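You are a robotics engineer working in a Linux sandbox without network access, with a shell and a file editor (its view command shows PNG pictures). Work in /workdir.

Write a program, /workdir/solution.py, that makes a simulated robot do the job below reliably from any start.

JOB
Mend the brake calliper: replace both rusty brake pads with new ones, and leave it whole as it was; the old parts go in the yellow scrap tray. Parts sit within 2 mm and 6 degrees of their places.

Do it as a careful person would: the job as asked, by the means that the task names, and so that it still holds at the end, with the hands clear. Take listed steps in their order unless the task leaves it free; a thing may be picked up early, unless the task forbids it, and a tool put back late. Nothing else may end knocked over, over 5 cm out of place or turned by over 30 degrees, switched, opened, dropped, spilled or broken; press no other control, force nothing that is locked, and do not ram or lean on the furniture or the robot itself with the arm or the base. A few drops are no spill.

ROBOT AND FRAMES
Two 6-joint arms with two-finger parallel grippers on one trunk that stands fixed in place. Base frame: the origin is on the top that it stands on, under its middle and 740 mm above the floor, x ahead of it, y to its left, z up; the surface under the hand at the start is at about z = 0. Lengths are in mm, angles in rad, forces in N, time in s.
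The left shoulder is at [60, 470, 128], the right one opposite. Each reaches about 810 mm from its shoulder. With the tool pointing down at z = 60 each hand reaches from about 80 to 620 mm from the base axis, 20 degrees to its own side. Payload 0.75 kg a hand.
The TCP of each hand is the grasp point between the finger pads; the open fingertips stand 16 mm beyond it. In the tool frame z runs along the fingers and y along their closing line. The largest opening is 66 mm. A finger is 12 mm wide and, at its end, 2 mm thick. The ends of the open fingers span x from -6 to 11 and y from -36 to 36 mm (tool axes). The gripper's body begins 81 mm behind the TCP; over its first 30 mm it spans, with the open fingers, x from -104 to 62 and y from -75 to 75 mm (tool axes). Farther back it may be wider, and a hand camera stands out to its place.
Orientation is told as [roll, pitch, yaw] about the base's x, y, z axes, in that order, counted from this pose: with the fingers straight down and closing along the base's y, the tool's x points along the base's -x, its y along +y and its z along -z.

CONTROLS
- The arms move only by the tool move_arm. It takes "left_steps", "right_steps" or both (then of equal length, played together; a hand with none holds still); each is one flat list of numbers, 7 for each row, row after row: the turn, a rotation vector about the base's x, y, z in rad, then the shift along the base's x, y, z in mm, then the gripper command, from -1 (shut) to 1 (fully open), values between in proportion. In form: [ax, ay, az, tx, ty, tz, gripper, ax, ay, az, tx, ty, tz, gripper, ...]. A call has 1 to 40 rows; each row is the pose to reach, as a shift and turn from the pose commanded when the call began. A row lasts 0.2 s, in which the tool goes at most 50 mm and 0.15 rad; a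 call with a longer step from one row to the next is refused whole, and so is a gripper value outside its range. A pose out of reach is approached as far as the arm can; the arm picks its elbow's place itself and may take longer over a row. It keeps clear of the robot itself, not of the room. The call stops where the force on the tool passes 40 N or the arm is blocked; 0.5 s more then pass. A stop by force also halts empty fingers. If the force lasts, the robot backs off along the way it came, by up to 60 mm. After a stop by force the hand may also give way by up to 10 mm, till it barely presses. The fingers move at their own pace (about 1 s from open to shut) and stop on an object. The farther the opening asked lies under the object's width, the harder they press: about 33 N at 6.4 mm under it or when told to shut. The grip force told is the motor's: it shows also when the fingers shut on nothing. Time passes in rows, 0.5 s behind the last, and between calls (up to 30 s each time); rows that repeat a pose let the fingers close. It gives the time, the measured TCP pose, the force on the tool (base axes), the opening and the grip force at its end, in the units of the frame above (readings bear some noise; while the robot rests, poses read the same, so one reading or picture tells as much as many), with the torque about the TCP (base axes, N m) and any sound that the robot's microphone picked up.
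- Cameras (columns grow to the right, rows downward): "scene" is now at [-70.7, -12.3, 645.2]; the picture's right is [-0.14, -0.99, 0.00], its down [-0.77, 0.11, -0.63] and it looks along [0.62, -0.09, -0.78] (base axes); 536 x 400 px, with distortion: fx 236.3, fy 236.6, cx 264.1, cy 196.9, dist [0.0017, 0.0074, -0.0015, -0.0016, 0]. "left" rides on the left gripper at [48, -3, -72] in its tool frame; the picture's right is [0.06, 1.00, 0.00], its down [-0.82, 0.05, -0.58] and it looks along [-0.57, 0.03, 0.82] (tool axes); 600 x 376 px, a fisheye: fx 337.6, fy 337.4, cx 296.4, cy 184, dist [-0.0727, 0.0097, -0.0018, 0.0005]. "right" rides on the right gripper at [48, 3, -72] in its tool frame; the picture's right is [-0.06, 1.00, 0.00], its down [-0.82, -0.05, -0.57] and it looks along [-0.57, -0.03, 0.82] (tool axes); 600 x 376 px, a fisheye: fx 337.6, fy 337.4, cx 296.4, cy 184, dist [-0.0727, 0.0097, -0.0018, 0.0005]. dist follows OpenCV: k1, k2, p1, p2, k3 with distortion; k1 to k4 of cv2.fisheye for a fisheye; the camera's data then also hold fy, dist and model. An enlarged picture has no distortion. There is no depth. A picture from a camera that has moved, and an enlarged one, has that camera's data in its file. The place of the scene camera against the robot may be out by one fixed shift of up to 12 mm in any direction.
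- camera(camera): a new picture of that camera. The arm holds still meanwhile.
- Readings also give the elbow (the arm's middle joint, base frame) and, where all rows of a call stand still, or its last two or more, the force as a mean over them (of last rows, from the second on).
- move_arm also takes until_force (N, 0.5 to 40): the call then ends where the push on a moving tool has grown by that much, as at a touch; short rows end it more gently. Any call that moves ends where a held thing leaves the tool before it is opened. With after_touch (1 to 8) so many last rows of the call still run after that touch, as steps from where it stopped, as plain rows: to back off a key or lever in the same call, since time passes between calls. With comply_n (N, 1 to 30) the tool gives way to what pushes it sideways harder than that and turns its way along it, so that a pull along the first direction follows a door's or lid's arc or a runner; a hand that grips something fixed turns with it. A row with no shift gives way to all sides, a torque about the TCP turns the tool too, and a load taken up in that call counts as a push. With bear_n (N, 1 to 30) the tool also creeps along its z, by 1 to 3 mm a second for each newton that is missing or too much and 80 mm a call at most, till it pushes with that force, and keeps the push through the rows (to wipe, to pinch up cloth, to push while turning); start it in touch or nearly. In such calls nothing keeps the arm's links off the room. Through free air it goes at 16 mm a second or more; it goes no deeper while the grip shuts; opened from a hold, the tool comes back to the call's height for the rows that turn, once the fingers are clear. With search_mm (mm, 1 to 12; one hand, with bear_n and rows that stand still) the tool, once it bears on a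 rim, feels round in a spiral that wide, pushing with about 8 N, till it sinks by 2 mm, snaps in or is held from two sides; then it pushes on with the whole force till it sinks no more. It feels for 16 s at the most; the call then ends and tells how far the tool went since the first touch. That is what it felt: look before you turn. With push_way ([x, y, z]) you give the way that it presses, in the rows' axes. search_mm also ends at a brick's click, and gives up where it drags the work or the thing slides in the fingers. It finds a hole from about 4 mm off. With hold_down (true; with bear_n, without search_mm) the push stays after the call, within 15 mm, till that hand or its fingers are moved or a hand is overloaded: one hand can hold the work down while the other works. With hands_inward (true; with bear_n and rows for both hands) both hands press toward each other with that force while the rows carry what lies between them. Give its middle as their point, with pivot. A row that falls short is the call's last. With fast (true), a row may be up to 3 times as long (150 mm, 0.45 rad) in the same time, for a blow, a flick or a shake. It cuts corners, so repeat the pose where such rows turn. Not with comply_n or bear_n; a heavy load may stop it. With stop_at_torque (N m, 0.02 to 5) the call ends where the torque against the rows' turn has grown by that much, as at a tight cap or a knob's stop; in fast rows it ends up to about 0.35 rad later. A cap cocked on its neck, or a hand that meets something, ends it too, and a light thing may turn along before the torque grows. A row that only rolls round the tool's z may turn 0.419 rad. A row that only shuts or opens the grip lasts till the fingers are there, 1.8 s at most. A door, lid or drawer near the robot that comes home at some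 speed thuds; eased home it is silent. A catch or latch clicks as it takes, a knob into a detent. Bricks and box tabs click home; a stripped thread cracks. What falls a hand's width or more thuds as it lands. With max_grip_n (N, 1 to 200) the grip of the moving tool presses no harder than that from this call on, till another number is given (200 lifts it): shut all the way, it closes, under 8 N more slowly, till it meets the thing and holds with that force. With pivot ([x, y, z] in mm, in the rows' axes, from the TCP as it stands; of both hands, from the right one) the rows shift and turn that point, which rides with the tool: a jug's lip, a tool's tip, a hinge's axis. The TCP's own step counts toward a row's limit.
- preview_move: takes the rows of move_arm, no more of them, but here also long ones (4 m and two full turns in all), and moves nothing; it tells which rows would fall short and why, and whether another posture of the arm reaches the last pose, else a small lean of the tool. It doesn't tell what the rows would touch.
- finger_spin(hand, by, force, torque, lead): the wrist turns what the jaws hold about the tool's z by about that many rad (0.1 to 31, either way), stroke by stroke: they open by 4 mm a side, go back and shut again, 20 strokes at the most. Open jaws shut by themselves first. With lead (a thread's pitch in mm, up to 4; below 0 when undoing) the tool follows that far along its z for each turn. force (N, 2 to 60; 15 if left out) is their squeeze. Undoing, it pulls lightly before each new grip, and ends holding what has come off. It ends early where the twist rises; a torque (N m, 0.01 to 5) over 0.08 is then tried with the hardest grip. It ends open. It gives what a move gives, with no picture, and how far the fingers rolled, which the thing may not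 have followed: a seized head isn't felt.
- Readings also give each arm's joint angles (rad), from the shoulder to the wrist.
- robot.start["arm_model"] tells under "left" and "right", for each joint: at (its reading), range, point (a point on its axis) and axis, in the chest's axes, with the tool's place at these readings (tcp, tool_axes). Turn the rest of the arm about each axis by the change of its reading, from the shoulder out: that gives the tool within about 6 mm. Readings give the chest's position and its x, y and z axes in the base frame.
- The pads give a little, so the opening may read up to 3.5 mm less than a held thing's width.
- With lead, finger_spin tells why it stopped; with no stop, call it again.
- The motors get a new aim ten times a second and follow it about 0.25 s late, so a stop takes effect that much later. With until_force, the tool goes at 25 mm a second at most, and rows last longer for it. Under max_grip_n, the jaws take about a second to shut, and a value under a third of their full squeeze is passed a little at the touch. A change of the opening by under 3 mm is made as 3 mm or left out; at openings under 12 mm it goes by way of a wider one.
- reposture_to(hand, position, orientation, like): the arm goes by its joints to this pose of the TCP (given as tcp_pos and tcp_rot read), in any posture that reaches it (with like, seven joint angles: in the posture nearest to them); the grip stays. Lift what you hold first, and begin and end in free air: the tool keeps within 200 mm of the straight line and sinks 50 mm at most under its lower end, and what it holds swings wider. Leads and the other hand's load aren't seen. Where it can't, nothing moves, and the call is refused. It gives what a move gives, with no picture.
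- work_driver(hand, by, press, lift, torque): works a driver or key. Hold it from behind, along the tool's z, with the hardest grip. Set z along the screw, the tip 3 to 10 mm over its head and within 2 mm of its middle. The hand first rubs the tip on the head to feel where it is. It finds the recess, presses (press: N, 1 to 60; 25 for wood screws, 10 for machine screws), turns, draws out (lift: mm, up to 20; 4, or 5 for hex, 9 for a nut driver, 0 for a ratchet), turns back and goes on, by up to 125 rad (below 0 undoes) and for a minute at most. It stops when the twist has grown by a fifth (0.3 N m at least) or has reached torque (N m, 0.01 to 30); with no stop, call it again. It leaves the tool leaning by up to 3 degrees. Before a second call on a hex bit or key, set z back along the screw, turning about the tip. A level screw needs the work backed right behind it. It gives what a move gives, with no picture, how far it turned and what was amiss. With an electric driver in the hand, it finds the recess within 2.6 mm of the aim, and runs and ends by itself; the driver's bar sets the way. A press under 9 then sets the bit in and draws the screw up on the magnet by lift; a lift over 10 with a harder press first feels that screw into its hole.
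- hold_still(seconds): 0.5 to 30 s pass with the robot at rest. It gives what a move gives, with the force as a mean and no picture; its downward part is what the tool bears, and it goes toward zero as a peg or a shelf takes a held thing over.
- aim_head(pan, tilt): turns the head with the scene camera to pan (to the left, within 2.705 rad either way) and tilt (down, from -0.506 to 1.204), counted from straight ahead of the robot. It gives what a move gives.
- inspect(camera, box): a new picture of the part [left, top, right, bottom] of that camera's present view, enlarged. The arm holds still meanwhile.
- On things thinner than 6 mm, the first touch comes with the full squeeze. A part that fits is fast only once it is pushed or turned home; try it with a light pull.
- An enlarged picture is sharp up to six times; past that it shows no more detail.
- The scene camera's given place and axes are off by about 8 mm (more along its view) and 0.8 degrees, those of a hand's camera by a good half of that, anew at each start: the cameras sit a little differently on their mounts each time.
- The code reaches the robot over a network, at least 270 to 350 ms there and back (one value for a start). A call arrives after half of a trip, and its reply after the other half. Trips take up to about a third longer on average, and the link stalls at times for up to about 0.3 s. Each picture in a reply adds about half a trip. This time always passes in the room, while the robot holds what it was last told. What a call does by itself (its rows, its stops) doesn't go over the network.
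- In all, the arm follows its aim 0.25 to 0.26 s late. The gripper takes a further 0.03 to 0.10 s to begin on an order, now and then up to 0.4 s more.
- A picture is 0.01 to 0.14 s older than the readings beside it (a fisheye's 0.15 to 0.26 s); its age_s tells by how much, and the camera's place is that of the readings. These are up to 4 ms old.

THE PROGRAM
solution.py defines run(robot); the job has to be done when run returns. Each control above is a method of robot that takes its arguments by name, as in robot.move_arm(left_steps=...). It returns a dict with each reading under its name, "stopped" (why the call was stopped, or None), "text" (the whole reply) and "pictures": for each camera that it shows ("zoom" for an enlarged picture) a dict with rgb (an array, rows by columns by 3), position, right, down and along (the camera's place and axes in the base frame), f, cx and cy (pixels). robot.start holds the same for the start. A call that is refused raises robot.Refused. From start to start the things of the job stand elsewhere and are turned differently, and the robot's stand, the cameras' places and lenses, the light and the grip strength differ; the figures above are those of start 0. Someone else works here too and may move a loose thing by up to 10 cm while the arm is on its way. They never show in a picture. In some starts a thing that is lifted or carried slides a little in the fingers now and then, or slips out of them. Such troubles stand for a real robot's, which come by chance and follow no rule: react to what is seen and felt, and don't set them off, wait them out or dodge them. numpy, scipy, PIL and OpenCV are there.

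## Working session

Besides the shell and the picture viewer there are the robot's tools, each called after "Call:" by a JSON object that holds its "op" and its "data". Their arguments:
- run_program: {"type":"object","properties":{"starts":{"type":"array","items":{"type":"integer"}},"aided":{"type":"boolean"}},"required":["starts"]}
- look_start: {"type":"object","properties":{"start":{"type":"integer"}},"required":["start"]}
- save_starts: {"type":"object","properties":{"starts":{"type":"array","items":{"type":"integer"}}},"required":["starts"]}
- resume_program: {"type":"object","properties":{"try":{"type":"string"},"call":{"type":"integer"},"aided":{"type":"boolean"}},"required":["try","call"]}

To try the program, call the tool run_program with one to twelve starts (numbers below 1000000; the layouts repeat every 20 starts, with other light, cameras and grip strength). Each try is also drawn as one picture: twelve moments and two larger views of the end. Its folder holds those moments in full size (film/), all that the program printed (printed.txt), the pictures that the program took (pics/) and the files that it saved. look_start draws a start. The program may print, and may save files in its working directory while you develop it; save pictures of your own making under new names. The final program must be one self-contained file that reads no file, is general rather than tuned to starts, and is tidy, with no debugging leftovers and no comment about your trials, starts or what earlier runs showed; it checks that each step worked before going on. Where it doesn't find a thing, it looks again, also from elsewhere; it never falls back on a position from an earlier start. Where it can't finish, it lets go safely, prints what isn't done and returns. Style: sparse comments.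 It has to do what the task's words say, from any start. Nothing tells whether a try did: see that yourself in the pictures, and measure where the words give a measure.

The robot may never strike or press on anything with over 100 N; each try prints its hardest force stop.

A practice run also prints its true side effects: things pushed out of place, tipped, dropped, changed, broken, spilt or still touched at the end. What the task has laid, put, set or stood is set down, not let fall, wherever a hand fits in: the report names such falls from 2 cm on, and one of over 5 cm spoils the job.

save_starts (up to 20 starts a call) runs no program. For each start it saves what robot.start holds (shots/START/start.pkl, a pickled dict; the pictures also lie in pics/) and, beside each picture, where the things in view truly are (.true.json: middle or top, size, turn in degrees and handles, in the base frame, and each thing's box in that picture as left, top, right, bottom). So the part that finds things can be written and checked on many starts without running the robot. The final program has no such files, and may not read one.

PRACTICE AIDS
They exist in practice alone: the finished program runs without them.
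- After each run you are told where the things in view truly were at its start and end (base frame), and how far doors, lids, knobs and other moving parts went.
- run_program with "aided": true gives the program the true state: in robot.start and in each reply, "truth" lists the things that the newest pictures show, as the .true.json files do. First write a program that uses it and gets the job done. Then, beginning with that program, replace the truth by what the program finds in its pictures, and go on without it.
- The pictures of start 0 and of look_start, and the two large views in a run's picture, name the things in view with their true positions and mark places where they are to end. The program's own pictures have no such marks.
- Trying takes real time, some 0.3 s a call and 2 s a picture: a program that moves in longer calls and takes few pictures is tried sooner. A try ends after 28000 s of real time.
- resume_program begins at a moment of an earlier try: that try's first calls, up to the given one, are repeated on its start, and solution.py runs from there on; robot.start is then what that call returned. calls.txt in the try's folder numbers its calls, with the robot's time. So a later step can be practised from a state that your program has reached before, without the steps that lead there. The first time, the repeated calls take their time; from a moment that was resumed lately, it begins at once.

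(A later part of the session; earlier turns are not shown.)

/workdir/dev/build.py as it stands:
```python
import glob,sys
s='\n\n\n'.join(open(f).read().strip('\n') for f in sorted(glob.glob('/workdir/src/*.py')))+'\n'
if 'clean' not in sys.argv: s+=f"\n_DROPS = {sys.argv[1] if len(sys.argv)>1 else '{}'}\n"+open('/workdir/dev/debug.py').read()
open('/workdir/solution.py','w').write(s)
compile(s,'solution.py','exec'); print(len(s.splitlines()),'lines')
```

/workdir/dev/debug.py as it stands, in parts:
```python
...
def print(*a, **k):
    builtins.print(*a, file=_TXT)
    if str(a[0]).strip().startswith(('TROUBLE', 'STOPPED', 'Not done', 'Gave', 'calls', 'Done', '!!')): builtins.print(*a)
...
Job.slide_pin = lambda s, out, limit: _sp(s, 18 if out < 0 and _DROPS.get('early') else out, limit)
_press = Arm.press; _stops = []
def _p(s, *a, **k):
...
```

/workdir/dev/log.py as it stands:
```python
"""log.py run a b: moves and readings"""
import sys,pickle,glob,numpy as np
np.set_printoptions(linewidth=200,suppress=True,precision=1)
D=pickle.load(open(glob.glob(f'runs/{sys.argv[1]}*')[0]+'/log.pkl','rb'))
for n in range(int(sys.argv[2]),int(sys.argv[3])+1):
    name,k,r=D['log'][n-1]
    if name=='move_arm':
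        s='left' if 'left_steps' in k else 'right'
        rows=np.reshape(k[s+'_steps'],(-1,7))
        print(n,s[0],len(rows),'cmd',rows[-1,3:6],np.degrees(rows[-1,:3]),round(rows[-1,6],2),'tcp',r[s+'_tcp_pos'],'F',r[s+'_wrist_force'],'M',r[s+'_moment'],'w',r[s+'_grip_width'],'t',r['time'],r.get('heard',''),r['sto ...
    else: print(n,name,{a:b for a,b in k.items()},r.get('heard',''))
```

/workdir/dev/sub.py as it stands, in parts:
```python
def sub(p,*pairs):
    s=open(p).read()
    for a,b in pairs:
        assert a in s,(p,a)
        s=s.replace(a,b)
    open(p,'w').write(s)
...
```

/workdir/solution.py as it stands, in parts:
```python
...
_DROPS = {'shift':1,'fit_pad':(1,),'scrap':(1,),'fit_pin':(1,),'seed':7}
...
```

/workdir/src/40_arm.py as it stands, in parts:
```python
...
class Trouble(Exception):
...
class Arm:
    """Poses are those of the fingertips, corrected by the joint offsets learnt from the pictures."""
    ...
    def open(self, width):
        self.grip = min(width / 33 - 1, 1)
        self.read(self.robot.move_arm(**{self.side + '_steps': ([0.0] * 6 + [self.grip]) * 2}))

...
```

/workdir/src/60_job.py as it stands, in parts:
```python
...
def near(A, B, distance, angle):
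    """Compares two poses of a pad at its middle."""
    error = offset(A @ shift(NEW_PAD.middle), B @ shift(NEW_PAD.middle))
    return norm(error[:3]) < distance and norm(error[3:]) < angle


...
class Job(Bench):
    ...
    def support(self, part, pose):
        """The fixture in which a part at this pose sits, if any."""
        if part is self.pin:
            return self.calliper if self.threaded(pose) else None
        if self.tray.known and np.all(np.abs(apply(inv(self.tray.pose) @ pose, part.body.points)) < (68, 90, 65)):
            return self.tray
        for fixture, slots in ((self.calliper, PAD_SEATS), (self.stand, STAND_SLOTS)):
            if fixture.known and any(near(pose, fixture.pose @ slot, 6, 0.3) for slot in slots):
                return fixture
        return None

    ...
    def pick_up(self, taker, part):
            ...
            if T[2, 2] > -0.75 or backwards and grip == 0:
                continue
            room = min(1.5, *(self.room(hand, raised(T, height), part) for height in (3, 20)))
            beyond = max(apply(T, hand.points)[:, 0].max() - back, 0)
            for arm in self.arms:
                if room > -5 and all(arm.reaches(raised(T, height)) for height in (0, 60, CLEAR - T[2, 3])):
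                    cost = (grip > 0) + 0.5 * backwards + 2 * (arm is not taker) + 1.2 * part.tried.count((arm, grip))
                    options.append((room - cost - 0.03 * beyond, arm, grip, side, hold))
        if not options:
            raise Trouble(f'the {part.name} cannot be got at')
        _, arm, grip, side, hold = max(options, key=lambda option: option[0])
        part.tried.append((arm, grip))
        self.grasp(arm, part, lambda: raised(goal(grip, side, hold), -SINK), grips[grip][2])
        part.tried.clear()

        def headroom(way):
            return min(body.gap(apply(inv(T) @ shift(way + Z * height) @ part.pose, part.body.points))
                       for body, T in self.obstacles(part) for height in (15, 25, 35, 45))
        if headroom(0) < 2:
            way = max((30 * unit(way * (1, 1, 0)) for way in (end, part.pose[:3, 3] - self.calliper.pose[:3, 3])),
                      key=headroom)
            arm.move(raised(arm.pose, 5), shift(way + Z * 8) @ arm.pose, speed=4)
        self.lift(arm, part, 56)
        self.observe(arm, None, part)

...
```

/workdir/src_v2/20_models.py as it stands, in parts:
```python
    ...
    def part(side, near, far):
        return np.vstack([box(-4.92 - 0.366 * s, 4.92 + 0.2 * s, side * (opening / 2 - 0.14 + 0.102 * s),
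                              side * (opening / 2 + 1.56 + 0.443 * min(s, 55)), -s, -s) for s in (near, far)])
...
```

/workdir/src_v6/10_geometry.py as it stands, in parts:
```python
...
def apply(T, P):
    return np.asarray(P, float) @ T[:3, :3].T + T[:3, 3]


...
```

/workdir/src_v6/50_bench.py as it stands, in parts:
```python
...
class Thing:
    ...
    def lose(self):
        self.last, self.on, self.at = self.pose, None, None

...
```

```bash
cd /workdir && awk '/forced drop rusty/{f=1} f' runs/033_start165/log.txt | cut -c1-170 | head -60; python3 dev/log.py 033_start165 143 150
```

```text
!! forced drop rusty pad 115 0.84 [203.4 106.2 150.5]
   TROUBLE 115 the held thing left the tool 
== recover 115
== scrap 118
 120 l scrap tray False 0.02 0.09 0.17 tip [-12.5 -47.5 153.7] F [ 2.3 -4.6 -1.2] w 65.5
 122 l scrap tray False 0.03 0.07 0.11 tip [ 48.4  20.4 151.7] F [-3.1  8.6 -3.3] w 65.5
 122 l calliper True 0.03 0.07 0.11 0.45 0.46 tip [-28.4 135.6 150.2] F [-3.1  8.6 -3.3] w 65.5
 122 make_out left rusty pad [165.2  17.6   0. ] True [153.3  43.    2.9] [ -27.4   88.3 -128.1] None [0.78, 0.78]
 122 make_out left rusty pad [203.5 103.3   0. ] True [153.3  43.    2.9] [ -27.4   88.3 -128.1] None [0.78, 0.78]
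== pick_up 122
   stray grasp 28 [141.6  19.5   3.6] [ -8.6 -19.4 -69.9] room 0.8
 124 l scrap tray False 0.02 0.09 0.05 tip [80.6 56.3 54. ] F [0.3 0.1 4. ] w 37.4
 124 l calliper True 0.02 0.09 0.05 0.67 tip [-50.6  89.9  52.8] F [0.3 0.1 4. ] w 37.4
   125 rusty pad 0.93 at [154.3  43.6  11.5] [ -30.6  107.3 -114.9]
 128 l scrap tray False 0.00 0.20 0.14 tip [79.6 58.8 28.3] F [-1.3  5.  -1.8] w 37.4
 128 l calliper True 0.00 0.20 0.14 0.83 tip [-48.6  90.3  25.6] F [-1.3  5.  -1.8] w 37.4
   129 rusty pad 0.95 at [154.   44.   11.1] [ -31.   107.5 -114.7]
 137 l scrap tray False 0.00 0.18 0.18 tip [78.9 57.3 14.5] F [ 0.9 -2.5 -3.3] w 37.4
 137 l calliper True 0.00 0.18 0.18 0.81 tip [-48.1  91.9  12. ] F [ 0.9 -2.5 -3.3] w 37.4
   138 rusty pad 0.96 at [154.2  43.9  10.3] [ -30.9  107.5 -114.7]
     139 push [-0. -0. -0.] went [-0.  -2.1 -0.7] err [-0.1 -1.1  2.3] F [ 1.4 -2.6  1.3] w 37.4
     140 push [-0.  -0.  -1.9] went [-0.   2.  -2.6] err [-0.2  0.4  0.4] F [-0.7 -1.5  1.9] w 37.4
     141 push [-0.  -0.  -2.2] went [ 0.1  0.5 -2.3] err [-0.1  1.3  0.7] F [-2.1  8.8  1.8] w 37.4
     142 push [-0.  -0.  -2.7] went [-0. -1.  0.] err [-0.1  1.   3. ] F [-0.7  6.8  5.4] w 37.2
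     143 push [-0.  -0.  -5.1] went [ 0.  -0.1 -0. ] err [-0.1  1.   3. ] F [-1.2 10.8  8.4] w 37.1
     144 push [0. 0. 0.] went [-0.1  0.2 -0. ] err [-0.1  0.2 -0. ] F [-0.2  4.1  0.2] w 37.4
   146 rusty pad 0.19 0.98 at [-31.9 111.3   8.7] [ -20.3  113.9 -121.4] in hand [-14.8  22.7   3.1] [-70.8  68.5 -70.9]
   STOPPED 147 move_arm stopped in row 10 (left hand): the force on the tool passed its limit at 40 N (the readings are from after the stop); the commanded pose is now th
   TROUBLE 147 stopped in row 10 (left hand): the force on the tool passed its limit at 40 N (the readings are from after the stop); the commanded pose is now the measure
== recover 147
== scrap 150
 152 l scrap tray False 0.05 0.13 0.67 tip [-10.9 -42.4 156.8] F [ 2.3 -8.2 -0.2] w 28.1
 154 spot scrap tray True [171.  149.3   0. ] [ 0.   0.  -0.9] [0.95, 0.15, 0.95, 0.16]
== lay 154
 156 l scrap tray True 0.71 tip [14.4 62.4 87.1] F [ 0.6 -0.1  2.4] w 28.1
   156 rusty pad 0.96 at [29.  39.1 88.5] [-67.7 -69.   67.6] in hand [-14.9  23.1   1.9] [-70.6  68.7 -70.4]
     160 push [-0. -0. -0.] went [-0.1  1.  -5. ] err [-0.9  1.8 -1. ] F [ 0.7 -1.   1.2] w 28.1
     161 push [-0. -0. -0.] went [ 0.1 -0.8 -5.4] err [-1.1  1.6 -1.4] F [-3.   4.3  0.2] w 28.1
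     162 push [-0. -0. -0.] went [ 0.7 -1.4 -3.4] err [-0.7  0.6  0.6] F [-0.6  1.1  4.8] w 28.1
     163 push [-0.  -0.  -0.5] went [ 0.4 -0.1 -0.9] err [-0.3  0.4  3.1] F [-2.9  1.6 18. ] w 28.1
     164 push [0. 0. 0.] went [-0.  -0.   0.1] err [-0.  -0.   0.1] F [-1.  -0.5 11.3] w 28.1
 168 l scrap tray True 0.78 tip [  0.3  77.5 151.3] F [ 1.1 -0.3 -3.5] w 66.0
 168 make_out left rusty pad [170.1 185.4   0. ] True [193.1 188.7  10.1] [-68.8 -68.9  68.2] scrap tray [0.78, 0.78]
!! belief shift tray 168 36 111 13
== scrap 168
 170 l calliper True 0.45 0.72 tip [ -0.3 -10.2 132.6] F [-0.1  3.2  1.3] w 33.0
   170 rusty pad 0.79 at [ -0.1 -10.9  40.4] [-1.6 -0.  -0. ]
 177 l calliper True 0.62 tip [-0.4 -7.3 97.1] F [ 0.5 -0.5 -3.6] w 33.0
   177 rusty pad 0.78 at [ -0.1 -10.9  40.1] [-1.4 -0.   0.1]
 187 l calliper True 0.53 0.52 tip [-0.2 -8.4 76. ] F [ 0.6 -1.8  0.6] w 33.0
   187 rusty pad 0.75 at [ -0.  -10.7  40.2] [-1.3  0.   0. ]
 189 l calliper True 0.56 0.57 tip [ 0.1 -8.1 76. ] F [-1.4  1.2 -0.2] w 19.6
   189 rusty pad 0.76 at [  0.1 -10.8  40.1] [-1.2 -0.1  0.1] in hand [ -0.1  -3.6 -35.8] [  -0.3  -13.6 -179.4]
     190 push [0. 0. 0.] went [ 0.5 -0.5 11.2] err [ 0.5 -0.5  1.2] F [-2.6  7.7 -3.6] w 19.6
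     191 push [0. 0. 0.] went [0.  0.  9.2] err [ 0.7 -0.6 -0.8] F [-1.1  4.5 -3.4] w 19.6
     192 push [0.  0.  0.6] went [-0.3  0.1  7.1] err [ 0.6 -0.7 -2.9] F [-1.2  4.  -4.6] w 19.6
     193 push [0. 0. 3.] went [ 0.2 -1.5  9.7] err [ 0.9 -2.4 -0.3] F [-1.   2.1 -4.8] w 19.6
     194 push [0.  0.  3.2] went [ 0.4  0.2 10. ] err [ 1.4 -3.  -0. ] F [ 0.   3.2 -4.1] w 19.6
     195 push [0.  0.  3.2] went [-1.3 -1.3 11. ] err [ 0.5 -4.9  1. ] F [  5.  -17.    1.6] w 19.6
     196 push [0. 0. 0.] went [-0.7  0.  -0.3] err [-0.7  0.  -0.3] F [-2.5 10.1 -4. ] w 19.6
143 l 2 cmd [-0.6  1.5 -3.1] [ 0.5  0.1 -0. ] 0.15 tcp [148.3, 23.3, 20.8] F [-1.2, 10.8, 8.4] M [-0.25, 0.04, -0.11] w 37.1 t 229.1  
144 l 1 cmd [ 0.4 -2.1  9.7] [-1.2 -0.2  0. ] 0.15 tcp [148.2, 23.5, 20.8] F [-0.2, 4.1, 0.2] M [-0.1, -0.07, -0.06] w 37.4 t 230.1  
145 l 2 cmd [0. 0. 0.] [0. 0. 0.] -1.0 tcp [147.8, 21.9, 20.8] F [0.5, -1.2, 0.2] M [0.13, -0.06, 0.03] w 28.1 t 231.6  
146 inspect {'camera': 'left', 'box': [161, 73, 363, 276]} 
147 l 10 cmd [ 19.5 -24.6   7.6] [-0.   0.   0.1] -1.0 tcp [155.2, 11.8, 30.3] F [0.5, -3.0, 3.3] M [-0.14, -0.09, 0.05] w 28.1 t 235.4  stopped in row 10 (left hand): the force on the tool passed its limit at 40 N (the readings are from after the stop); the commanded pose is now the measured one
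148 hold_still {'seconds': 1} 
149 l 16 cmd [  0.1  -2.2 128. ] [-0.8 -0.1 -0.4] -1.0 tcp [154.1, 8.3, 145.5] F [-0.3, -0.4, -4.8] M [-0.11, -0.03, 0.04] w 28.1 t 241.3  
150 hold_still {'seconds': 1} 
```

Call:
{"op": "run_program", "data": {"starts": [176,177]}}

```text
start 176: the program ran to its end; ended at 265 s after 152 calls; force stops 0; side effects: none; picture: runs/034_start176/film.png
truly, at the start (base frame, mm): new brake pad middle [169.0, -279.0, 31.0], turned 122.0 degrees; new brake pad middle [194.0, -319.0, 31.0], turned -58.0 degrees; pad pin middle [145.0, -77.0, 81.0], turned -90.0 degrees; rusty brake pad middle [145.0, -64.0, 66.0], turned 90.0 degrees; rusty brake pad middle [145.0, -76.0, 66.0], turned -90.0 degrees; yellow scrap tray top [125.0, 150.0, 4.0], turned -90.0 degrees; pad stand middle [181.0, -299.0, 10.0], turned -58.0 degrees; pin rest middle [75.0, -256.0, 7.0], turned -90.0 degrees; leaflet middle [366.0, -75.0, 133.0], turned -95.0 degrees; slide guide middle [224.0, -600.0, 9.0], turned 0.0 degrees; spring bolt middle [175.0, 635.0, 15.0], turned -90.0 degrees; roller weight middle [154.0, -616.0, 16.0], turned -180.0 degrees; slide guide middle [224.0, -650.0, 9.0], turned 0.0 degrees; spring bolt middle [135.0, 635.0, 15.0], turned -90.0 degrees; roller weight middle [97.0, -616.0, 16.0], turned 0.0 degrees; roller weight middle [154.0, -660.0, 16.0], turned -180.0 degrees
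truly, at the end (base frame, mm): new brake pad middle [169.0, -279.0, 31.0], turned 122.0 degrees; new brake pad middle [194.0, -319.0, 31.0], turned -58.0 degrees; pad pin middle [72.0, -254.0, 16.0], turned -1.0 degrees; rusty brake pad middle [142.0, -65.0, 75.0], turned 90.0 degrees; rusty brake pad middle [145.0, -76.0, 66.0], turned -90.0 degrees; yellow scrap tray top [125.0, 150.0, 4.0], turned -90.0 degrees; pad stand middle [181.0, -299.0, 10.0], turned -58.0 degrees; slide guide middle [224.0, -600.0, 9.0], turned 0.0 degrees; roller weight middle [154.0, -616.0, 16.0], turned -180.0 degrees; spring bolt middle [175.0, 635.0, 15.0], turned -90.0 degrees; slide guide middle [224.0, -650.0, 9.0], turned 0.0 degrees; roller weight middle [97.0, -616.0, 16.0], turned 0.0 degrees; spring bolt middle [135.0, 635.0, 15.0], turned -90.0 degrees; pin rest middle [75.0, -255.0, 7.0], turned -90.0 degrees; roller weight middle [154.0, -660.0, 16.0], turned -180.0 degrees; bolt block middle [115.0, 635.0, 8.0], turned -90.0 degrees
!! belief shift rest 12 57 68 -6
   TROUBLE 54 the pin rest is not where it was 0.00 0.15 0.12
!! belief shift tray 76 38 203 16
!! forced drop rusty pad 109 -0.13 [148.8 -64.5 142.9]
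   TROUBLE 109 the held thing left the tool 
   STOPPED 133 move_arm stopped in row 1 (right hand): the held thing left the tool; the commanded pose is now the measured one
   TROUBLE 133 stopped in row 1 (right hand): the held thing left the tool; the commanded pose is now the measured one 
   TROUBLE 140 the rusty pad cannot be got at 0.12 0.09 0.22 0.07 0.49 0.09 0.08 0.20 0.28 0.07 0.21 0.15
   TROUBLE 142 the rusty pad cannot be got at 
   TROUBLE 144 the rusty pad cannot be got at 
   TROUBLE 146 the rusty pad cannot be got at 
   TROUBLE 148 the rusty pad cannot be got at 
   TROUBLE 150 the rusty pad cannot be got at 
   TROUBLE 150 the rusty pad cannot be got at 
Gave up: the rusty pad cannot be got at
Not done: rusty pads into the scrap tray, new pads into the calliper, pin back home
calls 152 pictures 52

start 177: the program ran to its end; ended at 983 s after 631 calls; force stops 0; side effects: none; picture: runs/034_start177/film.png
truly, at the start (base frame, mm): new brake pad middle [310.0, -196.0, 31.0], turned 114.0 degrees; new brake pad middle [329.0, -239.0, 31.0], turned -66.0 degrees; pad pin middle [295.0, 23.0, 81.0], turned -90.0 degrees; rusty brake pad middle [295.0, 36.0, 66.0], turned 90.0 degrees; rusty brake pad middle [295.0, 24.0, 66.0], turned -90.0 degrees; yellow scrap tray top [275.0, 250.0, 4.0], turned -90.0 degrees; pad stand middle [319.0, -218.0, 10.0], turned -66.0 degrees; pin rest middle [225.0, -156.0, 7.0], turned -90.0 degrees; leaflet middle [549.0, -134.0, 133.0], turned -95.0 degrees; scrap tray middle [275.0, 250.0, 14.0], turned -90.0 degrees
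truly, at the end (base frame, mm): new brake pad middle [295.0, 36.0, 65.0], turned 90.0 degrees; new brake pad middle [295.0, 24.0, 66.0], turned -90.0 degrees; pad pin middle [295.0, 22.0, 81.0], turned 180.0 degrees; rusty brake pad middle [274.0, 286.0, 8.0], turned 82.0 degrees; rusty brake pad middle [275.0, 212.0, 8.0], turned -91.0 degrees; yellow scrap tray top [275.0, 250.0, 4.0], turned -90.0 degrees; roller weight middle [246.0, -516.0, 16.0], turned 0.0 degrees; roller weight middle [304.0, -516.0, 16.0], turned -180.0 degrees; roller weight middle [246.0, -560.0, 16.0], turned 0.0 degrees; roller weight middle [304.0, -560.0, 16.0], turned -180.0 degrees; roller board middle [275.0, -560.0, 4.0], turned -90.0 degrees; slide guide middle [373.0, -500.0, 9.0], turned 0.0 degrees; roller weight middle [246.0, -604.0, 16.0], turned 0.0 degrees; scrap tray middle [275.0, 250.0, 14.0], turned -90.0 degrees; roller weight middle [304.0, -604.0, 16.0], turned -180.0 degrees; slide guide middle [373.0, -550.0, 9.0], turned 0.0 degrees
!! belief shift rest 12 93 290 13
   TROUBLE 61 the pin rest is not where it was 0.00 0.01 0.14
!! belief shift tray 84 49 301 5
!! forced drop rusty pad 117 -0.1 [299.1  33.  141.9]
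   TROUBLE 117 the held thing left the tool 
   TROUBLE 125 the rusty pad is not where it was 0.09 0.09 0.32
!! belief shift tray 177 28 9 12
!! belief shift stand 215 98 326 3
   TROUBLE 218 the pad stand is not where it was 0.02 0.00 0.10
!! forced drop new pad 244 -0.06 [ 314.2 -194.5  140.2]
   TROUBLE 244 the held thing left the tool 
!! belief shift stand 352 56 40 -5
!! belief shift rest 401 49 145 2
!! forced drop pad pin 428 0.93 [292.8 -74.5 136.5]
   TROUBLE 428 the held thing left the tool 
Done.
calls 631 pictures 191
```

```bash
cd /workdir && head -8 runs/034_start176/log.txt | cut -c1-170; awk '/forced drop rusty/{f=1} f' runs/034_start176/log.txt | cut -c1-170 | head -60; python3 dev/show.py 034_start176 3 0.7 114,115,116,117,131,140 2>&1 | tail -2; python3 dev/log.py 034_start176 110 140 | cut -c1-200
```

```text
 0 calibrate False 0.85 0.85 0.85 0.85 0.85 0.85 0.85 0.85 0.85 0.85 0.85 [-1.  -2.4 -2.2] [-0.1  0.   0.1]
 0 calibrate False 0.85 0.37 0.46 0.46 0.90 0.90 0.90 0.90 0.90 0.90 0.90 0.90 [  2.5   0.3 -16.6] [-0.  -0.1  0.2]
 2 calibrate True 0.48 0.88 0.88 0.88 0.88 0.88 0.88 0.88 0.88 0.88 0.88 [-1.  -2.8 -2.3] [ 0.  -0.1 -0.3]
 4 calibrate True 0.43 0.43 0.51 0.51 0.75 0.75 0.75 0.75 0.75 0.75 0.75 [  2.4   1.  -16. ] [ 0.1 -0.2  0.3]
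 6 spot scrap tray True [111.6 149.7   0. ] [ 0.   0.  -0.5] [0.85, 0.13, 0.83, 0.14]
 8 spot calliper True [134.  -68.4  -0. ] [0.  0.  0.3] [0.71, 0.09, 0.58, 0.1]
 10 spot pad stand True [ 171.2 -296.5   -0. ] [ 0.   0.  32.7] [0.84, 0.09, 0.84, 0.08]
 12 spot pin rest True [  65.  -254.3   -0. ] [ 0.   0.  -0.1] [0.8, 0.25, 0.51, 0.23]
!! forced drop rusty pad 109 -0.13 [148.8 -64.5 142.9]
   TROUBLE 109 the held thing left the tool 
== recover 109
== scrap 112
 114 l calliper True 0.46 0.43 tip [  1.4  44.9 149.5] F [ 0.9 -8.  -0.3] w 65.5
 114 make_out left rusty pad [149.  -66.7   0. ] True [150.1 -59.4  52.7] [  20.4    3.2 -178.3] None [0.36, 0.74]
== pick_up 114
   stray grasp 20 [140.9 -62.7  88.5] [  14.8   33.9 -161.6] room 7.7
 118 r calliper True 0.45 0.66 tip [ -7.5  12.4 136. ] F [1.4 7.  1.5] w 29.7
   119 rusty pad 0.75 at [149.5 -60.1  52.5] [  21.6    2.5 -178.2]
 122 r calliper True 0.67 tip [ -6.6   7.2 108.8] F [ 0.  -3.4  1.8] w 29.7
   123 rusty pad 0.73 at [148.9 -60.3  51.5] [  20.9    2.6 -178.4]
 125 r calliper True 0.65 tip [-7.1  7.5 94.6] F [0.4 1.5 2.4] w 29.7
   126 rusty pad 0.68 at [149.  -60.3  51.7] [  21.7    2.5 -178.3]
     127 push [-0. -0. -0.] went [ 1.3 -0.8 -4.7] err [ 0.8 -0.8 -1.7] F [2.3 1.2 3.6] w 29.7
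     128 push [-0. -0. -0.] went [-1.2  0.3 -4.5] err [-0.  -0.7 -1.5] F [1.5 0.8 2.9] w 29.7
     129 push [0. 0. 0.] went [-0.2  0.1 -0.2] err [-0.2  0.1 -0.2] F [1.1 1.1 3.4] w 29.7
   131 rusty pad 0.68 at [ 3.6 10.7 50.7] [-24.   -3.1 178.2] in hand [ -1.3  11.9 -33.8] [ 22.9   3.9 -11. ]
   STOPPED 133 move_arm stopped in row 1 (right hand): the held thing left the tool; the commanded pose is now the measured one
   TROUBLE 133 stopped in row 1 (right hand): the held thing left the tool; the commanded pose is now the measured one 
== recover 133
== scrap 137
 140 l calliper True 0.46 0.45 tip [-32.8  49.5 142.3] F [-1.1 10.8 -3.1] w 65.5
 140 make_out left rusty pad [112.5 -69.9   0. ] True [149.5 -60.   52.6] [  28.3    3.7 -177.4] None [0.49, 0.67]
== pick_up 140
   TROUBLE 140 the rusty pad cannot be got at 0.12 0.09 0.22 0.07 0.49 0.09 0.08 0.20 0.28 0.07 0.21 0.15
== recover 140
== scrap 142
== pick_up 142
   TROUBLE 142 the rusty pad cannot be got at 
== recover 142
== scrap 144
== pick_up 144
   TROUBLE 144 the rusty pad cannot be got at 
== recover 144
== scrap 146
== pick_up 146
   TROUBLE 146 the rusty pad cannot be got at 
== recover 146
== scrap 148
== pick_up 148
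   TROUBLE 148 the rusty pad cannot be got at 
== recover 148
== scrap 150
== pick_up 150
   TROUBLE 150 the rusty pad cannot be got at 
   TROUBLE 150 the rusty pad cannot be got at 
Gave up: the rusty pad cannot be got at
== withdraw 150
Not done: rusty pads into the scrap tray, new pads into the calliper, pin back home
calls 152 pictures 52
           ~~~~~~~~~~~~~~~~~~~~~~~~~~~~~~~~~~~~~~~~~~~^^^
IndexError: list index out of range
110 hold_still {'seconds': 1} 
111 l 2 cmd [0. 0. 0.] [0. 0. 0.] -0.64 tcp [144.2, -71.6, 155.8] F [0.2, -3.7, -0.1] M [0.06, 0.02, -0.1] w 11.9 t 156.7  
112 hold_still {'seconds': 1} 
113 l 3 cmd [ 1.5 39.4  9.7] [10.1 -0.3  0.2] 1.0 tcp [145.8, -34.1, 161.8] F [0.9, -8.0, -0.3] M [-0.04, 0.02, 0.02] w 65.5 t 160.0  
114 inspect {'camera': 'left', 'box': [176, 0, 430, 253]} 
115 l 16 cmd [ 88.3 464.   52.1] [ 3.5  1.3 -0.3] 1.0 tcp [233.5, 430.1, 228.0] F [2.2, -0.9, -0.9] M [0.02, -0.07, 0.09] w 65.5 t 178.3  
116 r 35 cmd [-83.5 337.  -70.9] [   6.6   37.3 -163.1] -0.09 tcp [139.8, -80.9, 143.5] F [-0.7, -4.8, -1.3] M [0.06, -0.11, 0.06] w 29.7 t 186.2  
117 r 1 cmd [0.4 3.8 7.3] [ 2.3 -0.8 -0.8] -0.09 tcp [140.8, -75.3, 147.3] F [1.4, 7.0, 1.5] M [-0.07, 0.08, 0.01] w 29.7 t 187.2  
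118 inspect {'camera': 'right', 'box': [140, 3, 400, 263]} 
119 inspect {'camera': 'right', 'box': [187, 64, 362, 239]} 
120 r 3 cmd [  1.5  -4.6 -34.3] [-1.2 -1.  -0.2] -0.09 tcp [143.5, -80.9, 122.1] F [0.7, 0.2, 3.2] M [-0.13, 0.04, 0.07] w 29.7 t 190.3  
121 r 1 cmd [-0.5  2.2  1.7] [ 0.2 -0.1  0.1] -0.09 tcp [142.1, -80.9, 119.9] F [0.0, -3.4, 1.8] M [0.13, 0.02, 0.05] w 29.7 t 191.3  
122 inspect {'camera': 'right', 'box': [127, 0, 420, 292]} 
123 inspect {'camera': 'right', 'box': [173, 40, 388, 254]} 
124 r 3 cmd [  3.1  -3.5 -17.5] [-0.4  0.4 -0.3] -0.09 tcp [141.9, -80.5, 105.8] F [0.4, 1.5, 2.4] M [-0.09, 0.04, 0.0] w 29.7 t 194.0  
125 inspect {'camera': 'right', 'box': [122, 0, 437, 314]} 
126 inspect {'camera': 'right', 'box': [169, 32, 408, 271]} 
127 r 2 cmd [-2.8  0.6 -3.9] [ 0.1 -0.5  0.1] -0.09 tcp [143.3, -81.4, 101.0] F [2.3, 1.2, 3.6] M [-0.11, 0.0, 0.03] w 29.7 t 196.7  
128 r 2 cmd [-0.3  0.2 -4.8] [-0. -0. -0.] -0.09 tcp [142.3, -81.1, 96.5] F [1.5, 0.8, 2.9] M [-0.09, 0.06, 0.04] w 29.7 t 197.9  
129 r 1 cmd [0.  0.2 0.1] [ 0.1 -0.   0. ] -0.09 tcp [142.1, -81.0, 96.3] F [1.1, 1.1, 3.4] M [-0.12, 0.01, 0.01] w 29.7 t 199.0  
130 r 2 cmd [0. 0. 0.] [0. 0. 0.] -1.0 tcp [143.6, -81.1, 96.2] F [1.6, -0.2, 2.8] M [-0.06, 0.02, 0.03] w 19.6 t 200.6  
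131 inspect {'camera': 'right', 'box': [159, 23, 420, 285]} 
132 r 10 cmd [-29.2  -5.4  12.4] [ 0.5 -0.2 -0.1] -1.0 tcp [139.4, -85.7, 102.6] F [14.7, 11.0, -2.6] M [0.04, -0.29, -0.01] w 19.6 t 204.2  
133 r 6 cmd [10.3  4.2 14.2] [ 0.9 -0.6 -0.5] -1.0 tcp [113.1, -85.3, 107.8] F [0.1, 0.1, 0.1] M [0.06, -0.07, 0.08] w 0.0 t 204.9  stopped in row 1 (right hand): the held thing left the tool; the com
134 hold_still {'seconds': 1} 
135 hold_still {'seconds': 1} 
136 r 2 cmd [0. 0. 0.] [0. 0. 0.] -0.64 tcp [113.3, -84.6, 108.0] F [0.2, 1.3, 0.2] M [-0.12, -0.1, -0.02] w 11.9 t 210.4  
137 r 6 cmd [-0.6  1.4 47.6] [ 0.8 -0.1  0.6] -0.64 tcp [113.2, -85.1, 147.8] F [-0.5, 0.1, -5.1] M [0.1, -0.03, -0.05] w 11.9 t 212.6  
138 r 35 cmd [ 111.9 -340.1   61.4] [-10.9 -37.1 162.2] -0.64 tcp [220.5, -421.0, 218.6] F [-4.2, 0.8, -5.3] M [0.07, -0.05, -0.06] w 11.9 t 220.4  
139 l 16 cmd [-123.5 -464.5  -65.4] [-1.4 -2.3 -0.2] 1.0 tcp [110.9, -30.8, 155.9] F [-1.1, 10.8, -3.1] M [0.0, 0.02, -0.12] w 65.5 t 224.5  
140 inspect {'camera': 'left', 'box': [171, 2, 429, 260]} 
```

```bash
cd /workdir && python3 - <<'E'
import sys; sys.path.insert(0,'dev')
from sub import *
sub('src/60_job.py',
("near(pose, fixture.pose @ slot, 6, 0.3)", "near(pose, fixture.pose @ slot, 15, 0.45)"),
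("""        if not options:
            raise Trouble(f'the {part.name} cannot be got at')
""","""        if not options:
            part.lose()
            raise Trouble(f'the {part.name} cannot be got at')
"""),
("        if headroom(0) < 2:\n", "        if apply(part.pose, part.body.middle)[2] < 35 and headroom(0) < 2:\n"))
sub('dev/debug.py',
("_press = Arm.press;",
"""_lift = Job.lift; _lifts = [0]; _r3 = []
def _l(s, arm, part, height):
    if not _r3: _r3.append(np.random.default_rng(int(abs(sum(s.robot.start['left_tcp_pos'])) * 10) + _DROPS.get('seed', 0)))
    _lifts[0] += 1
    if _lifts[0] in _DROPS.get('lift', ()):
        h = _r3[0].uniform(15, 60); _lift(s, arm, part, h)
        arm.open(arm.opening + 8); arm.open(0)
        print('!! forced drop', part.name, _N[0], round(h))
        raise Trouble('the held thing left the tool')
    _lift(s, arm, part, height)
Job.lift = _l
_press = Arm.press;"""))
E
grep -n "def support" -A12 src/60_job.py; python3 dev/build.py "{'shift':1,'fit_pad':(1,),'scrap':(1,),'fit_pin':(1,),'seed':7}"
```

```text
141:    def support(self, part, pose):
142-        """The fixture in which a part at this pose sits, if any."""
143-        if part is self.pin:
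144-            return self.calliper if self.threaded(pose) else None
145-        if self.tray.known and np.all(np.abs(apply(inv(self.tray.pose) @ pose, part.body.points)) < (68, 90, 65)):
146-            return self.tray
147-        for fixture, slots in ((self.calliper, PAD_SEATS), (self.stand, STAND_SLOTS)):
148-            if fixture.known and any(near(pose, fixture.pose @ slot, 15, 0.45) for slot in slots):
149-                return fixture
150-        return None
151-
152-    def check_part(self, arm, part, pic=None):
153-        pin = part is self.pin
1594 lines
```

Call:
{"op": "run_program", "data": {"starts": [176]}}

```text
start 176: the program ran to its end; ended at 470 s after 167 calls; force stops 0; side effects: none; picture: runs/035_start176/film.png
truly, at the start (base frame, mm): new brake pad middle [169.0, -279.0, 31.0], turned 122.0 degrees; new brake pad middle [194.0, -319.0, 31.0], turned -58.0 degrees; pad pin middle [145.0, -77.0, 81.0], turned -90.0 degrees; rusty brake pad middle [145.0, -64.0, 66.0], turned 90.0 degrees; rusty brake pad middle [145.0, -76.0, 66.0], turned -90.0 degrees; yellow scrap tray top [125.0, 150.0, 4.0], turned -90.0 degrees; pad stand middle [181.0, -299.0, 10.0], turned -58.0 degrees; pin rest middle [75.0, -256.0, 7.0], turned -90.0 degrees; leaflet middle [366.0, -75.0, 133.0], turned -95.0 degrees; slide guide middle [224.0, -600.0, 9.0], turned 0.0 degrees; spring bolt middle [175.0, 635.0, 15.0], turned -90.0 degrees; roller weight middle [154.0, -616.0, 16.0], turned -180.0 degrees; slide guide middle [224.0, -650.0, 9.0], turned 0.0 degrees; spring bolt middle [135.0, 635.0, 15.0], turned -90.0 degrees; roller weight middle [97.0, -616.0, 16.0], turned 0.0 degrees; roller weight middle [154.0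, -660.0, 16.0], turned -180.0 degrees
truly, at the end (base frame, mm): new brake pad middle [169.0, -279.0, 31.0], turned 122.0 degrees; new brake pad middle [194.0, -319.0, 31.0], turned -58.0 degrees; pad pin middle [71.0, -252.0, 16.0], turned 0.0 degrees; rusty brake pad middle [155.0, -64.0, 78.0], turned 90.0 degrees; rusty brake pad middle [145.0, -76.0, 66.0], turned -90.0 degrees; yellow scrap tray top [125.0, 150.0, 4.0], turned -90.0 degrees; pad stand middle [181.0, -299.0, 10.0], turned -58.0 degrees; slide guide middle [224.0, -600.0, 9.0], turned 0.0 degrees; roller weight middle [154.0, -616.0, 16.0], turned -180.0 degrees; spring bolt middle [175.0, 635.0, 15.0], turned -90.0 degrees; spring bolt middle [135.0, 635.0, 15.0], turned -90.0 degrees; pin rest middle [75.0, -255.0, 7.0], turned -90.0 degrees; roller weight middle [97.0, -616.0, 16.0], turned 0.0 degrees; slide guide middle [224.0, -650.0, 9.0], turned 0.0 degrees; bolt block middle [115.0, 635.0, 8.0], turned -90.0 degrees; roller weight middle [154.0, -660.0, 16.0], turned -180.0 degrees
!! belief shift rest 12 57 68 -6
   TROUBLE 59 the pin rest is not where it was 0.00 0.15 0.09
!! belief shift tray 80 38 203 16
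!! forced drop rusty pad 109 -0.13 [150.7 -63.3 143.8]
   TROUBLE 109 the held thing left the tool 
   TROUBLE 117 the rusty pad cannot be got at 0.12 0.77 0.13 0.36 0.06 0.45 0.15 0.11 0.10 0.10 0.09 0.20
   TROUBLE 125 the rusty pad cannot be got at 0.08 0.12 0.12 0.08 0.11 0.07 0.12 0.11 0.11 0.11 0.10 0.03
   TROUBLE 133 the rusty pad cannot be got at 0.09 0.10 0.13 0.08 0.45 0.07 0.10 0.19 0.04 0.08 0.09 0.23
   TROUBLE 141 the rusty pad cannot be got at 0.05 0.02 0.04 0.13 0.15 0.06 0.26 0.09 0.10 0.10 0.16 0.19
   TROUBLE 149 the rusty pad cannot be got at 0.40 0.09 0.16 0.04 0.07 0.07 0.04 0.14 0.06 0.09 0.04 0.09
   TROUBLE 157 the rusty pad cannot be got at 0.07 0.03 0.04 0.10 0.07 0.12 0.21 0.42 0.04 0.20 0.13 0.07
   TROUBLE 165 the rusty pad cannot be got at 0.10 0.02 0.11 0.14 0.42 0.09 0.12 0.03 0.17 0.09 0.19 0.11
   TROUBLE 165 the rusty pad cannot be got at 0.10 0.02 0.11 0.14 0.42 0.09 0.12 0.03 0.17 0.09 0.19 0.11
Gave up: the rusty pad cannot be got at
Not done: rusty pads into the scrap tray, new pads into the calliper, pin back home
calls 167 pictures 58
```

```bash
cd /workdir && awk '/forced drop rusty/{f=1} f' runs/035_start176/log.txt | cut -c1-170 | head -24; python3 dev/show.py 035_start176 3 0.7 114r,114,117r,117 2>&1 | tail -2
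```

```text
!! forced drop rusty pad 109 -0.13 [150.7 -63.3 143.8]
   TROUBLE 109 the held thing left the tool 
== recover 109
== scrap 112
 114 l calliper True 0.47 0.46 tip [  4.8  46.7 144.8] F [-1.  -2.8 -4.6] w 65.5
 114 make_out left rusty pad [151.1 -65.8   0. ] False  None [0.31, 0.51]
 117 r calliper True 0.62 tip [  2.3 -41.4 146.9] F [-1.5 -6.8 -2.2] w 66.1
 117 make_out right rusty pad [151.1 -65.8   0. ] True [167.8 -59.5  55.6] [  38.5    1.5 -175.7] None [0.77, 0.77]
== pick_up 117
   TROUBLE 117 the rusty pad cannot be got at 0.12 0.77 0.13 0.36 0.06 0.45 0.15 0.11 0.10 0.10 0.09 0.20
== recover 117
== scrap 119
 122 l calliper True 0.44 0.41 0.41 tip [ 14.2  52.3 142.6] F [-1.5 11.4 -3.2] w 65.5
 122 make_out left rusty pad [157.2 -64.4   0. ] False  None [0.29, 0.32]
 125 r calliper True 0.61 tip [ 11.7 -42.4 143.7] F [-1.3 -6.7 -2.4] w 66.1
 125 make_out right rusty pad [157.2 -64.4   0. ] True [168.2 -59.7  55.7] [-38.5  -1.4 175.8] None [0.74, 0.74]
== pick_up 125
   TROUBLE 125 the rusty pad cannot be got at 0.08 0.12 0.12 0.08 0.11 0.07 0.12 0.11 0.11 0.11 0.10 0.03
== recover 125
== scrap 127
 130 l calliper True 0.46 0.48 tip [ 12.4  54.3 143.5] F [-1.5 11.  -2.9] w 65.5
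 130 make_out left rusty pad [157.6 -64.5   0. ] False  None [0.24, 0.28]
 133 r calliper True 0.63 tip [  9.2 -42.5 147.7] F [-2.1 -6.5 -3.2] w 66.1
 133 make_out right rusty pad [157.6 -64.5   0. ] True [168.3 -59.8  55.8] [-38.5  -1.3 175.8] None [0.76, 0.76]
```

View /tmp/m.png

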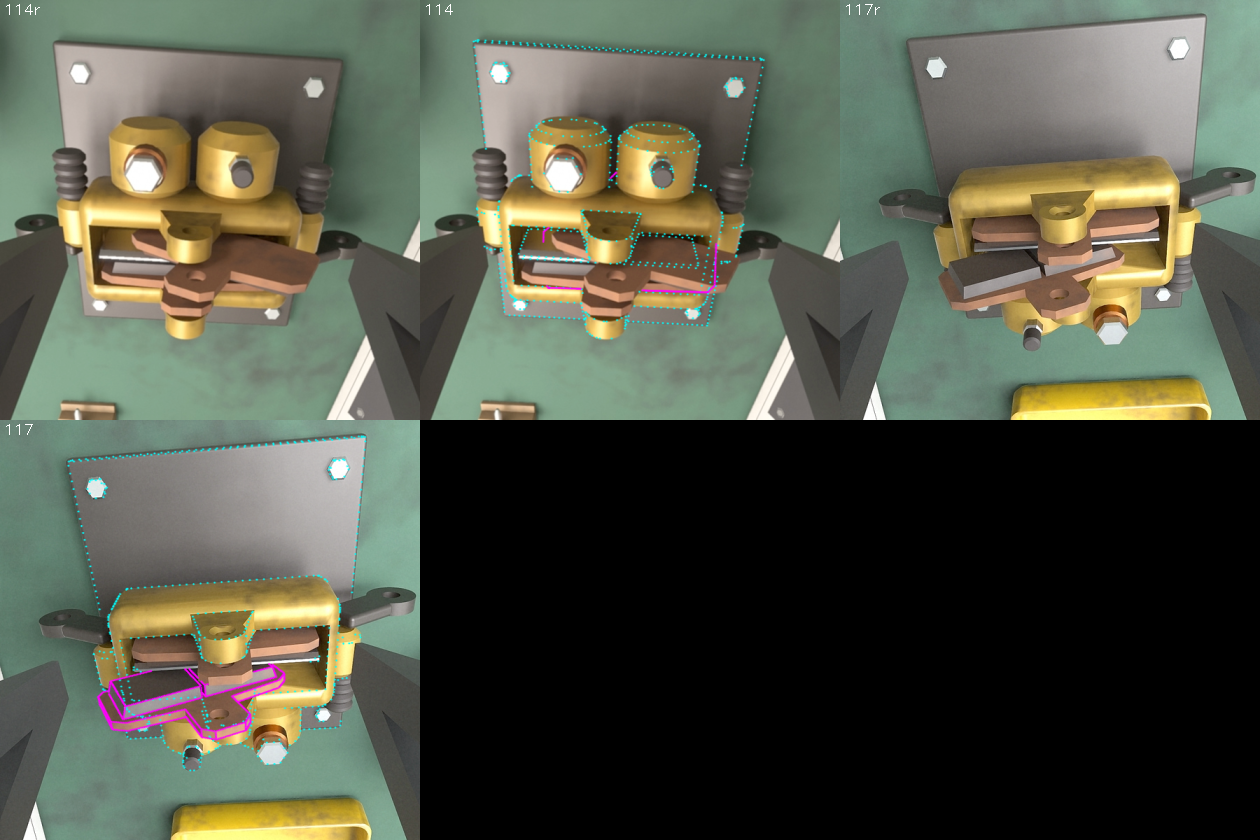

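```bash
cd /workdir && sed -i 's/near(pose, fixture.pose @ slot, 15, 0.45)/near(pose, fixture.pose @ slot, 22, 0.6)/' src/60_job.py && python3 dev/build.py "{'shift':1,'fit_pad':(1,),'scrap':(1,),'fit_pin':(1,),'seed':7}"
```

```text
1594 lines
```

Call:
{"op": "run_program", "data": {"starts": [176]}}

```text
start 176: the program ran to its end; ended at 693 s after 463 calls; force stops 0; side effects: none; picture: runs/036_start176/film.png
truly, at the start (base frame, mm): new brake pad middle [169.0, -279.0, 31.0], turned 122.0 degrees; new brake pad middle [194.0, -319.0, 31.0], turned -58.0 degrees; pad pin middle [145.0, -77.0, 81.0], turned -90.0 degrees; rusty brake pad middle [145.0, -64.0, 66.0], turned 90.0 degrees; rusty brake pad middle [145.0, -76.0, 66.0], turned -90.0 degrees; yellow scrap tray top [125.0, 150.0, 4.0], turned -90.0 degrees; pad stand middle [181.0, -299.0, 10.0], turned -58.0 degrees; pin rest middle [75.0, -256.0, 7.0], turned -90.0 degrees; leaflet middle [366.0, -75.0, 133.0], turned -95.0 degrees; slide guide middle [224.0, -600.0, 9.0], turned 0.0 degrees; spring bolt middle [175.0, 635.0, 15.0], turned -90.0 degrees; roller weight middle [154.0, -616.0, 16.0], turned -180.0 degrees; slide guide middle [224.0, -650.0, 9.0], turned 0.0 degrees; spring bolt middle [135.0, 635.0, 15.0], turned -90.0 degrees; roller weight middle [97.0, -616.0, 16.0], turned 0.0 degrees; roller weight middle [154.0, -660.0, 16.0], turned -180.0 degrees
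truly, at the end (base frame, mm): new brake pad middle [145.0, -64.0, 66.0], turned 90.0 degrees; new brake pad middle [145.0, -76.0, 66.0], turned -90.0 degrees; pad pin middle [145.0, -77.0, 81.0], turned 180.0 degrees; rusty brake pad middle [126.0, 175.0, 8.0], turned -80.0 degrees; rusty brake pad middle [125.0, 120.0, 8.0], turned -50.0 degrees; yellow scrap tray top [125.0, 150.0, 4.0], turned -90.0 degrees; pad stand middle [182.0, -299.0, 10.0], turned -58.0 degrees; slide guide middle [224.0, -600.0, 9.0], turned 0.0 degrees; roller weight middle [154.0, -616.0, 16.0], turned -180.0 degrees; spring bolt middle [175.0, 635.0, 15.0], turned -90.0 degrees; spring bolt middle [135.0, 635.0, 15.0], turned -90.0 degrees; roller weight middle [97.0, -616.0, 16.0], turned 0.0 degrees; slide guide middle [224.0, -650.0, 9.0], turned 0.0 degrees; pin rest middle [70.0, -253.0, 7.0], turned -90.0 degrees; roller weight middle [154.0, -660.0, 16.0], turned -180.0 degrees; bolt block middle [115.0, 635.0, 8.0], turned -90.0 degrees
!! belief shift rest 12 57 68 -6
   TROUBLE 55 the pin rest is not where it was 0.00 0.13 0.06
!! belief shift tray 79 38 203 16
!! forced drop rusty pad 113 -0.13 [146.2 -65.3 145.9]
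   TROUBLE 113 the held thing left the tool 
!! belief shift tray 153 86 231 11
!! belief shift stand 202 54 15 16
   TROUBLE 205 the pad stand is not where it was 0.03 0.02 0.18
!! forced drop new pad 228 0.08 [ 169.5 -258.4  138.6]
   TROUBLE 228 the held thing left the tool 
!! belief shift stand 275 16 74 -17
!! belief shift rest 319 73 253 -3
   TROUBLE 333 the pin rest is not where it was 0.00 0.00 0.00
!! forced drop pad pin 367 0.11 [  87.4 -265.6  137.8]
   TROUBLE 367 the held thing left the tool 
Done.
calls 463 pictures 152
```

```bash
cd /workdir && awk '/forced drop rusty/{f=1} f' runs/036_start176/log.txt | cut -c1-170 | head -36; python3 dev/build.py "{'lift':(1,3,5,7),'seed':1}"
```

```text
!! forced drop rusty pad 113 -0.13 [146.2 -65.3 145.9]
   TROUBLE 113 the held thing left the tool 
== recover 113
== scrap 116
 118 l calliper True 0.52 0.49 tip [  0.2  43.7 149.3] F [  0.7 -10.3   0.6] w 65.5
 118 make_out left rusty pad [146.6 -67.4   0. ] True [145.3 -59.1  40.7] [  -0.1    5.  -179.6] calliper [0.68, 0.8]
 120 l calliper True 0.63 tip [  0.6   9.5 128.7] F [ 1.1 -6.7  2. ] w 33.2
   120 rusty pad 0.84 at [-0.3 11.1 39.9] [  0.2  -4.8 179.7]
 124 l calliper True 0.56 0.56 tip [ 0.1  8.6 97.7] F [-0.5  9.8 -1.7] w 33.2
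   124 rusty pad 0.76 at [-0.4 10.9 40.1] [  0.3  -3.7 179.7]
 126 l calliper True 0.50 0.50 tip [-0.2  7.4 77. ] F [ 0.4 -1.   3.3] w 33.2
   126 rusty pad 0.78 at [-0.3 11.1 40.3] [  0.4  -3.7 179.6]
 128 l calliper True 0.53 0.52 tip [-0.4  7.7 76.6] F [-0.3  1.9  2.7] w 19.6
   128 rusty pad 0.79 at [-0.4 11.1 40.6] [  0.4  -3.2 179.5] in hand [  0.   -9.6 -34.8] [-12.1  -0.4  -0.2]
     129 push [0. 0. 0.] went [-0.5  0.9  1.7] err [-0.5  0.9 -8.3] F [-0.1 -1.  -4.8] w 19.6
     130 push [0.  0.  6.6] went [ 0.1 -1.1 10.9] err [-0.5  0.2  0.9] F [-0.2  1.6 -6. ] w 19.6
     131 push [0.  0.  5.9] went [-0.1 -1.9 12.6] err [-0.8 -1.7  2.6] F [-1.  -0.3 -5.3] w 19.6
     132 push [0.  0.  3.9] went [0.7 2.2 7.6] err [-0.2 -0.3 -2.4] F [ 0.5 -1.8 -4.4] w 19.6
     133 push [0.  0.  5.8] went [ 0.3 -1.4 14.9] err [ 0.2 -1.7  4.9] F [-0.4  2.2 -5. ] w 19.6
     134 push [0.  0.  1.8] went [-0.3  1.2 10.4] err [ 0.1 -1.   0.4] F [-2.2 12.3 -4.4] w 19.6
     135 push [0. 0. 0.] went [ 0.3 -1.7  0.6] err [ 0.3 -1.7  0.6] F [0.4 0.3 1.1] w 19.6
 136 l calliper True 0.58 0.58 tip [  0.3   6.  135.4] F [0.4 0.3 1.1] w 19.6
   136 rusty pad 0.73 at [ 0.6  8.8 98.4] [   0.2    3.1 -179.9] in hand [ -0.3  -9.7 -35.9] [-12.8   0.1   0.3]
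 138 l scrap tray False 0.03 0.44 0.26 tip [ 12.7  40.7 155.3] F [ 0.3 -6.7  0.5] w 19.6
 140 spot scrap tray True [122.7 145.6  -0. ] [  -0.    -0.  -179.3] [0.76, 0.16, 0.77, 0.18]
== lay 140
 142 l scrap tray True 0.80 tip [  4.4 -50.3 113.9] F [ 0.9 -1.2  1.6] w 19.6
   142 rusty pad 0.81 at [  4.1 -65.2  80.1] [-21.4  -0.    0.3] in hand [ -0.3  -9.5 -35.6] [-12.5  -0.2   0.2]
     146 push [-0. -0. -0.] went [ 0.5 -1.9 -5.9] err [ 0.9  0.6 -1.9] F [0.3 0.  1.9] w 19.6
     147 push [-0. -0. -0.] went [-0.4  0.5 -4.8] err [ 0.8  1.4 -0.8] F [ 0.8 -0.4  3.8] w 19.6
     148 push [-0. -0. -0.] went [-0.  -2.6 -1.1] err [ 0.9 -0.8  2.9] F [ 0.3 -0.5 10.2] w 19.6
     149 push [0. 0. 0.] went [0. 0. 0.] err [0. 0. 0.] F [ 0.3 -0.8  8.6] w 19.6
 153 l scrap tray True 0.71 tip [ -1.8 -89.8 151.2] F [ 0.2 -4.9  1. ] w 65.5
 153 make_out left rusty pad [125.6 185.5   0. ] True [125.  195.5  14.3] [   1.4 -125.1  128.8] scrap tray [0.92, 0.92]
!! belief shift tray 153 86 231 11
== scrap 153
1594 lines
```

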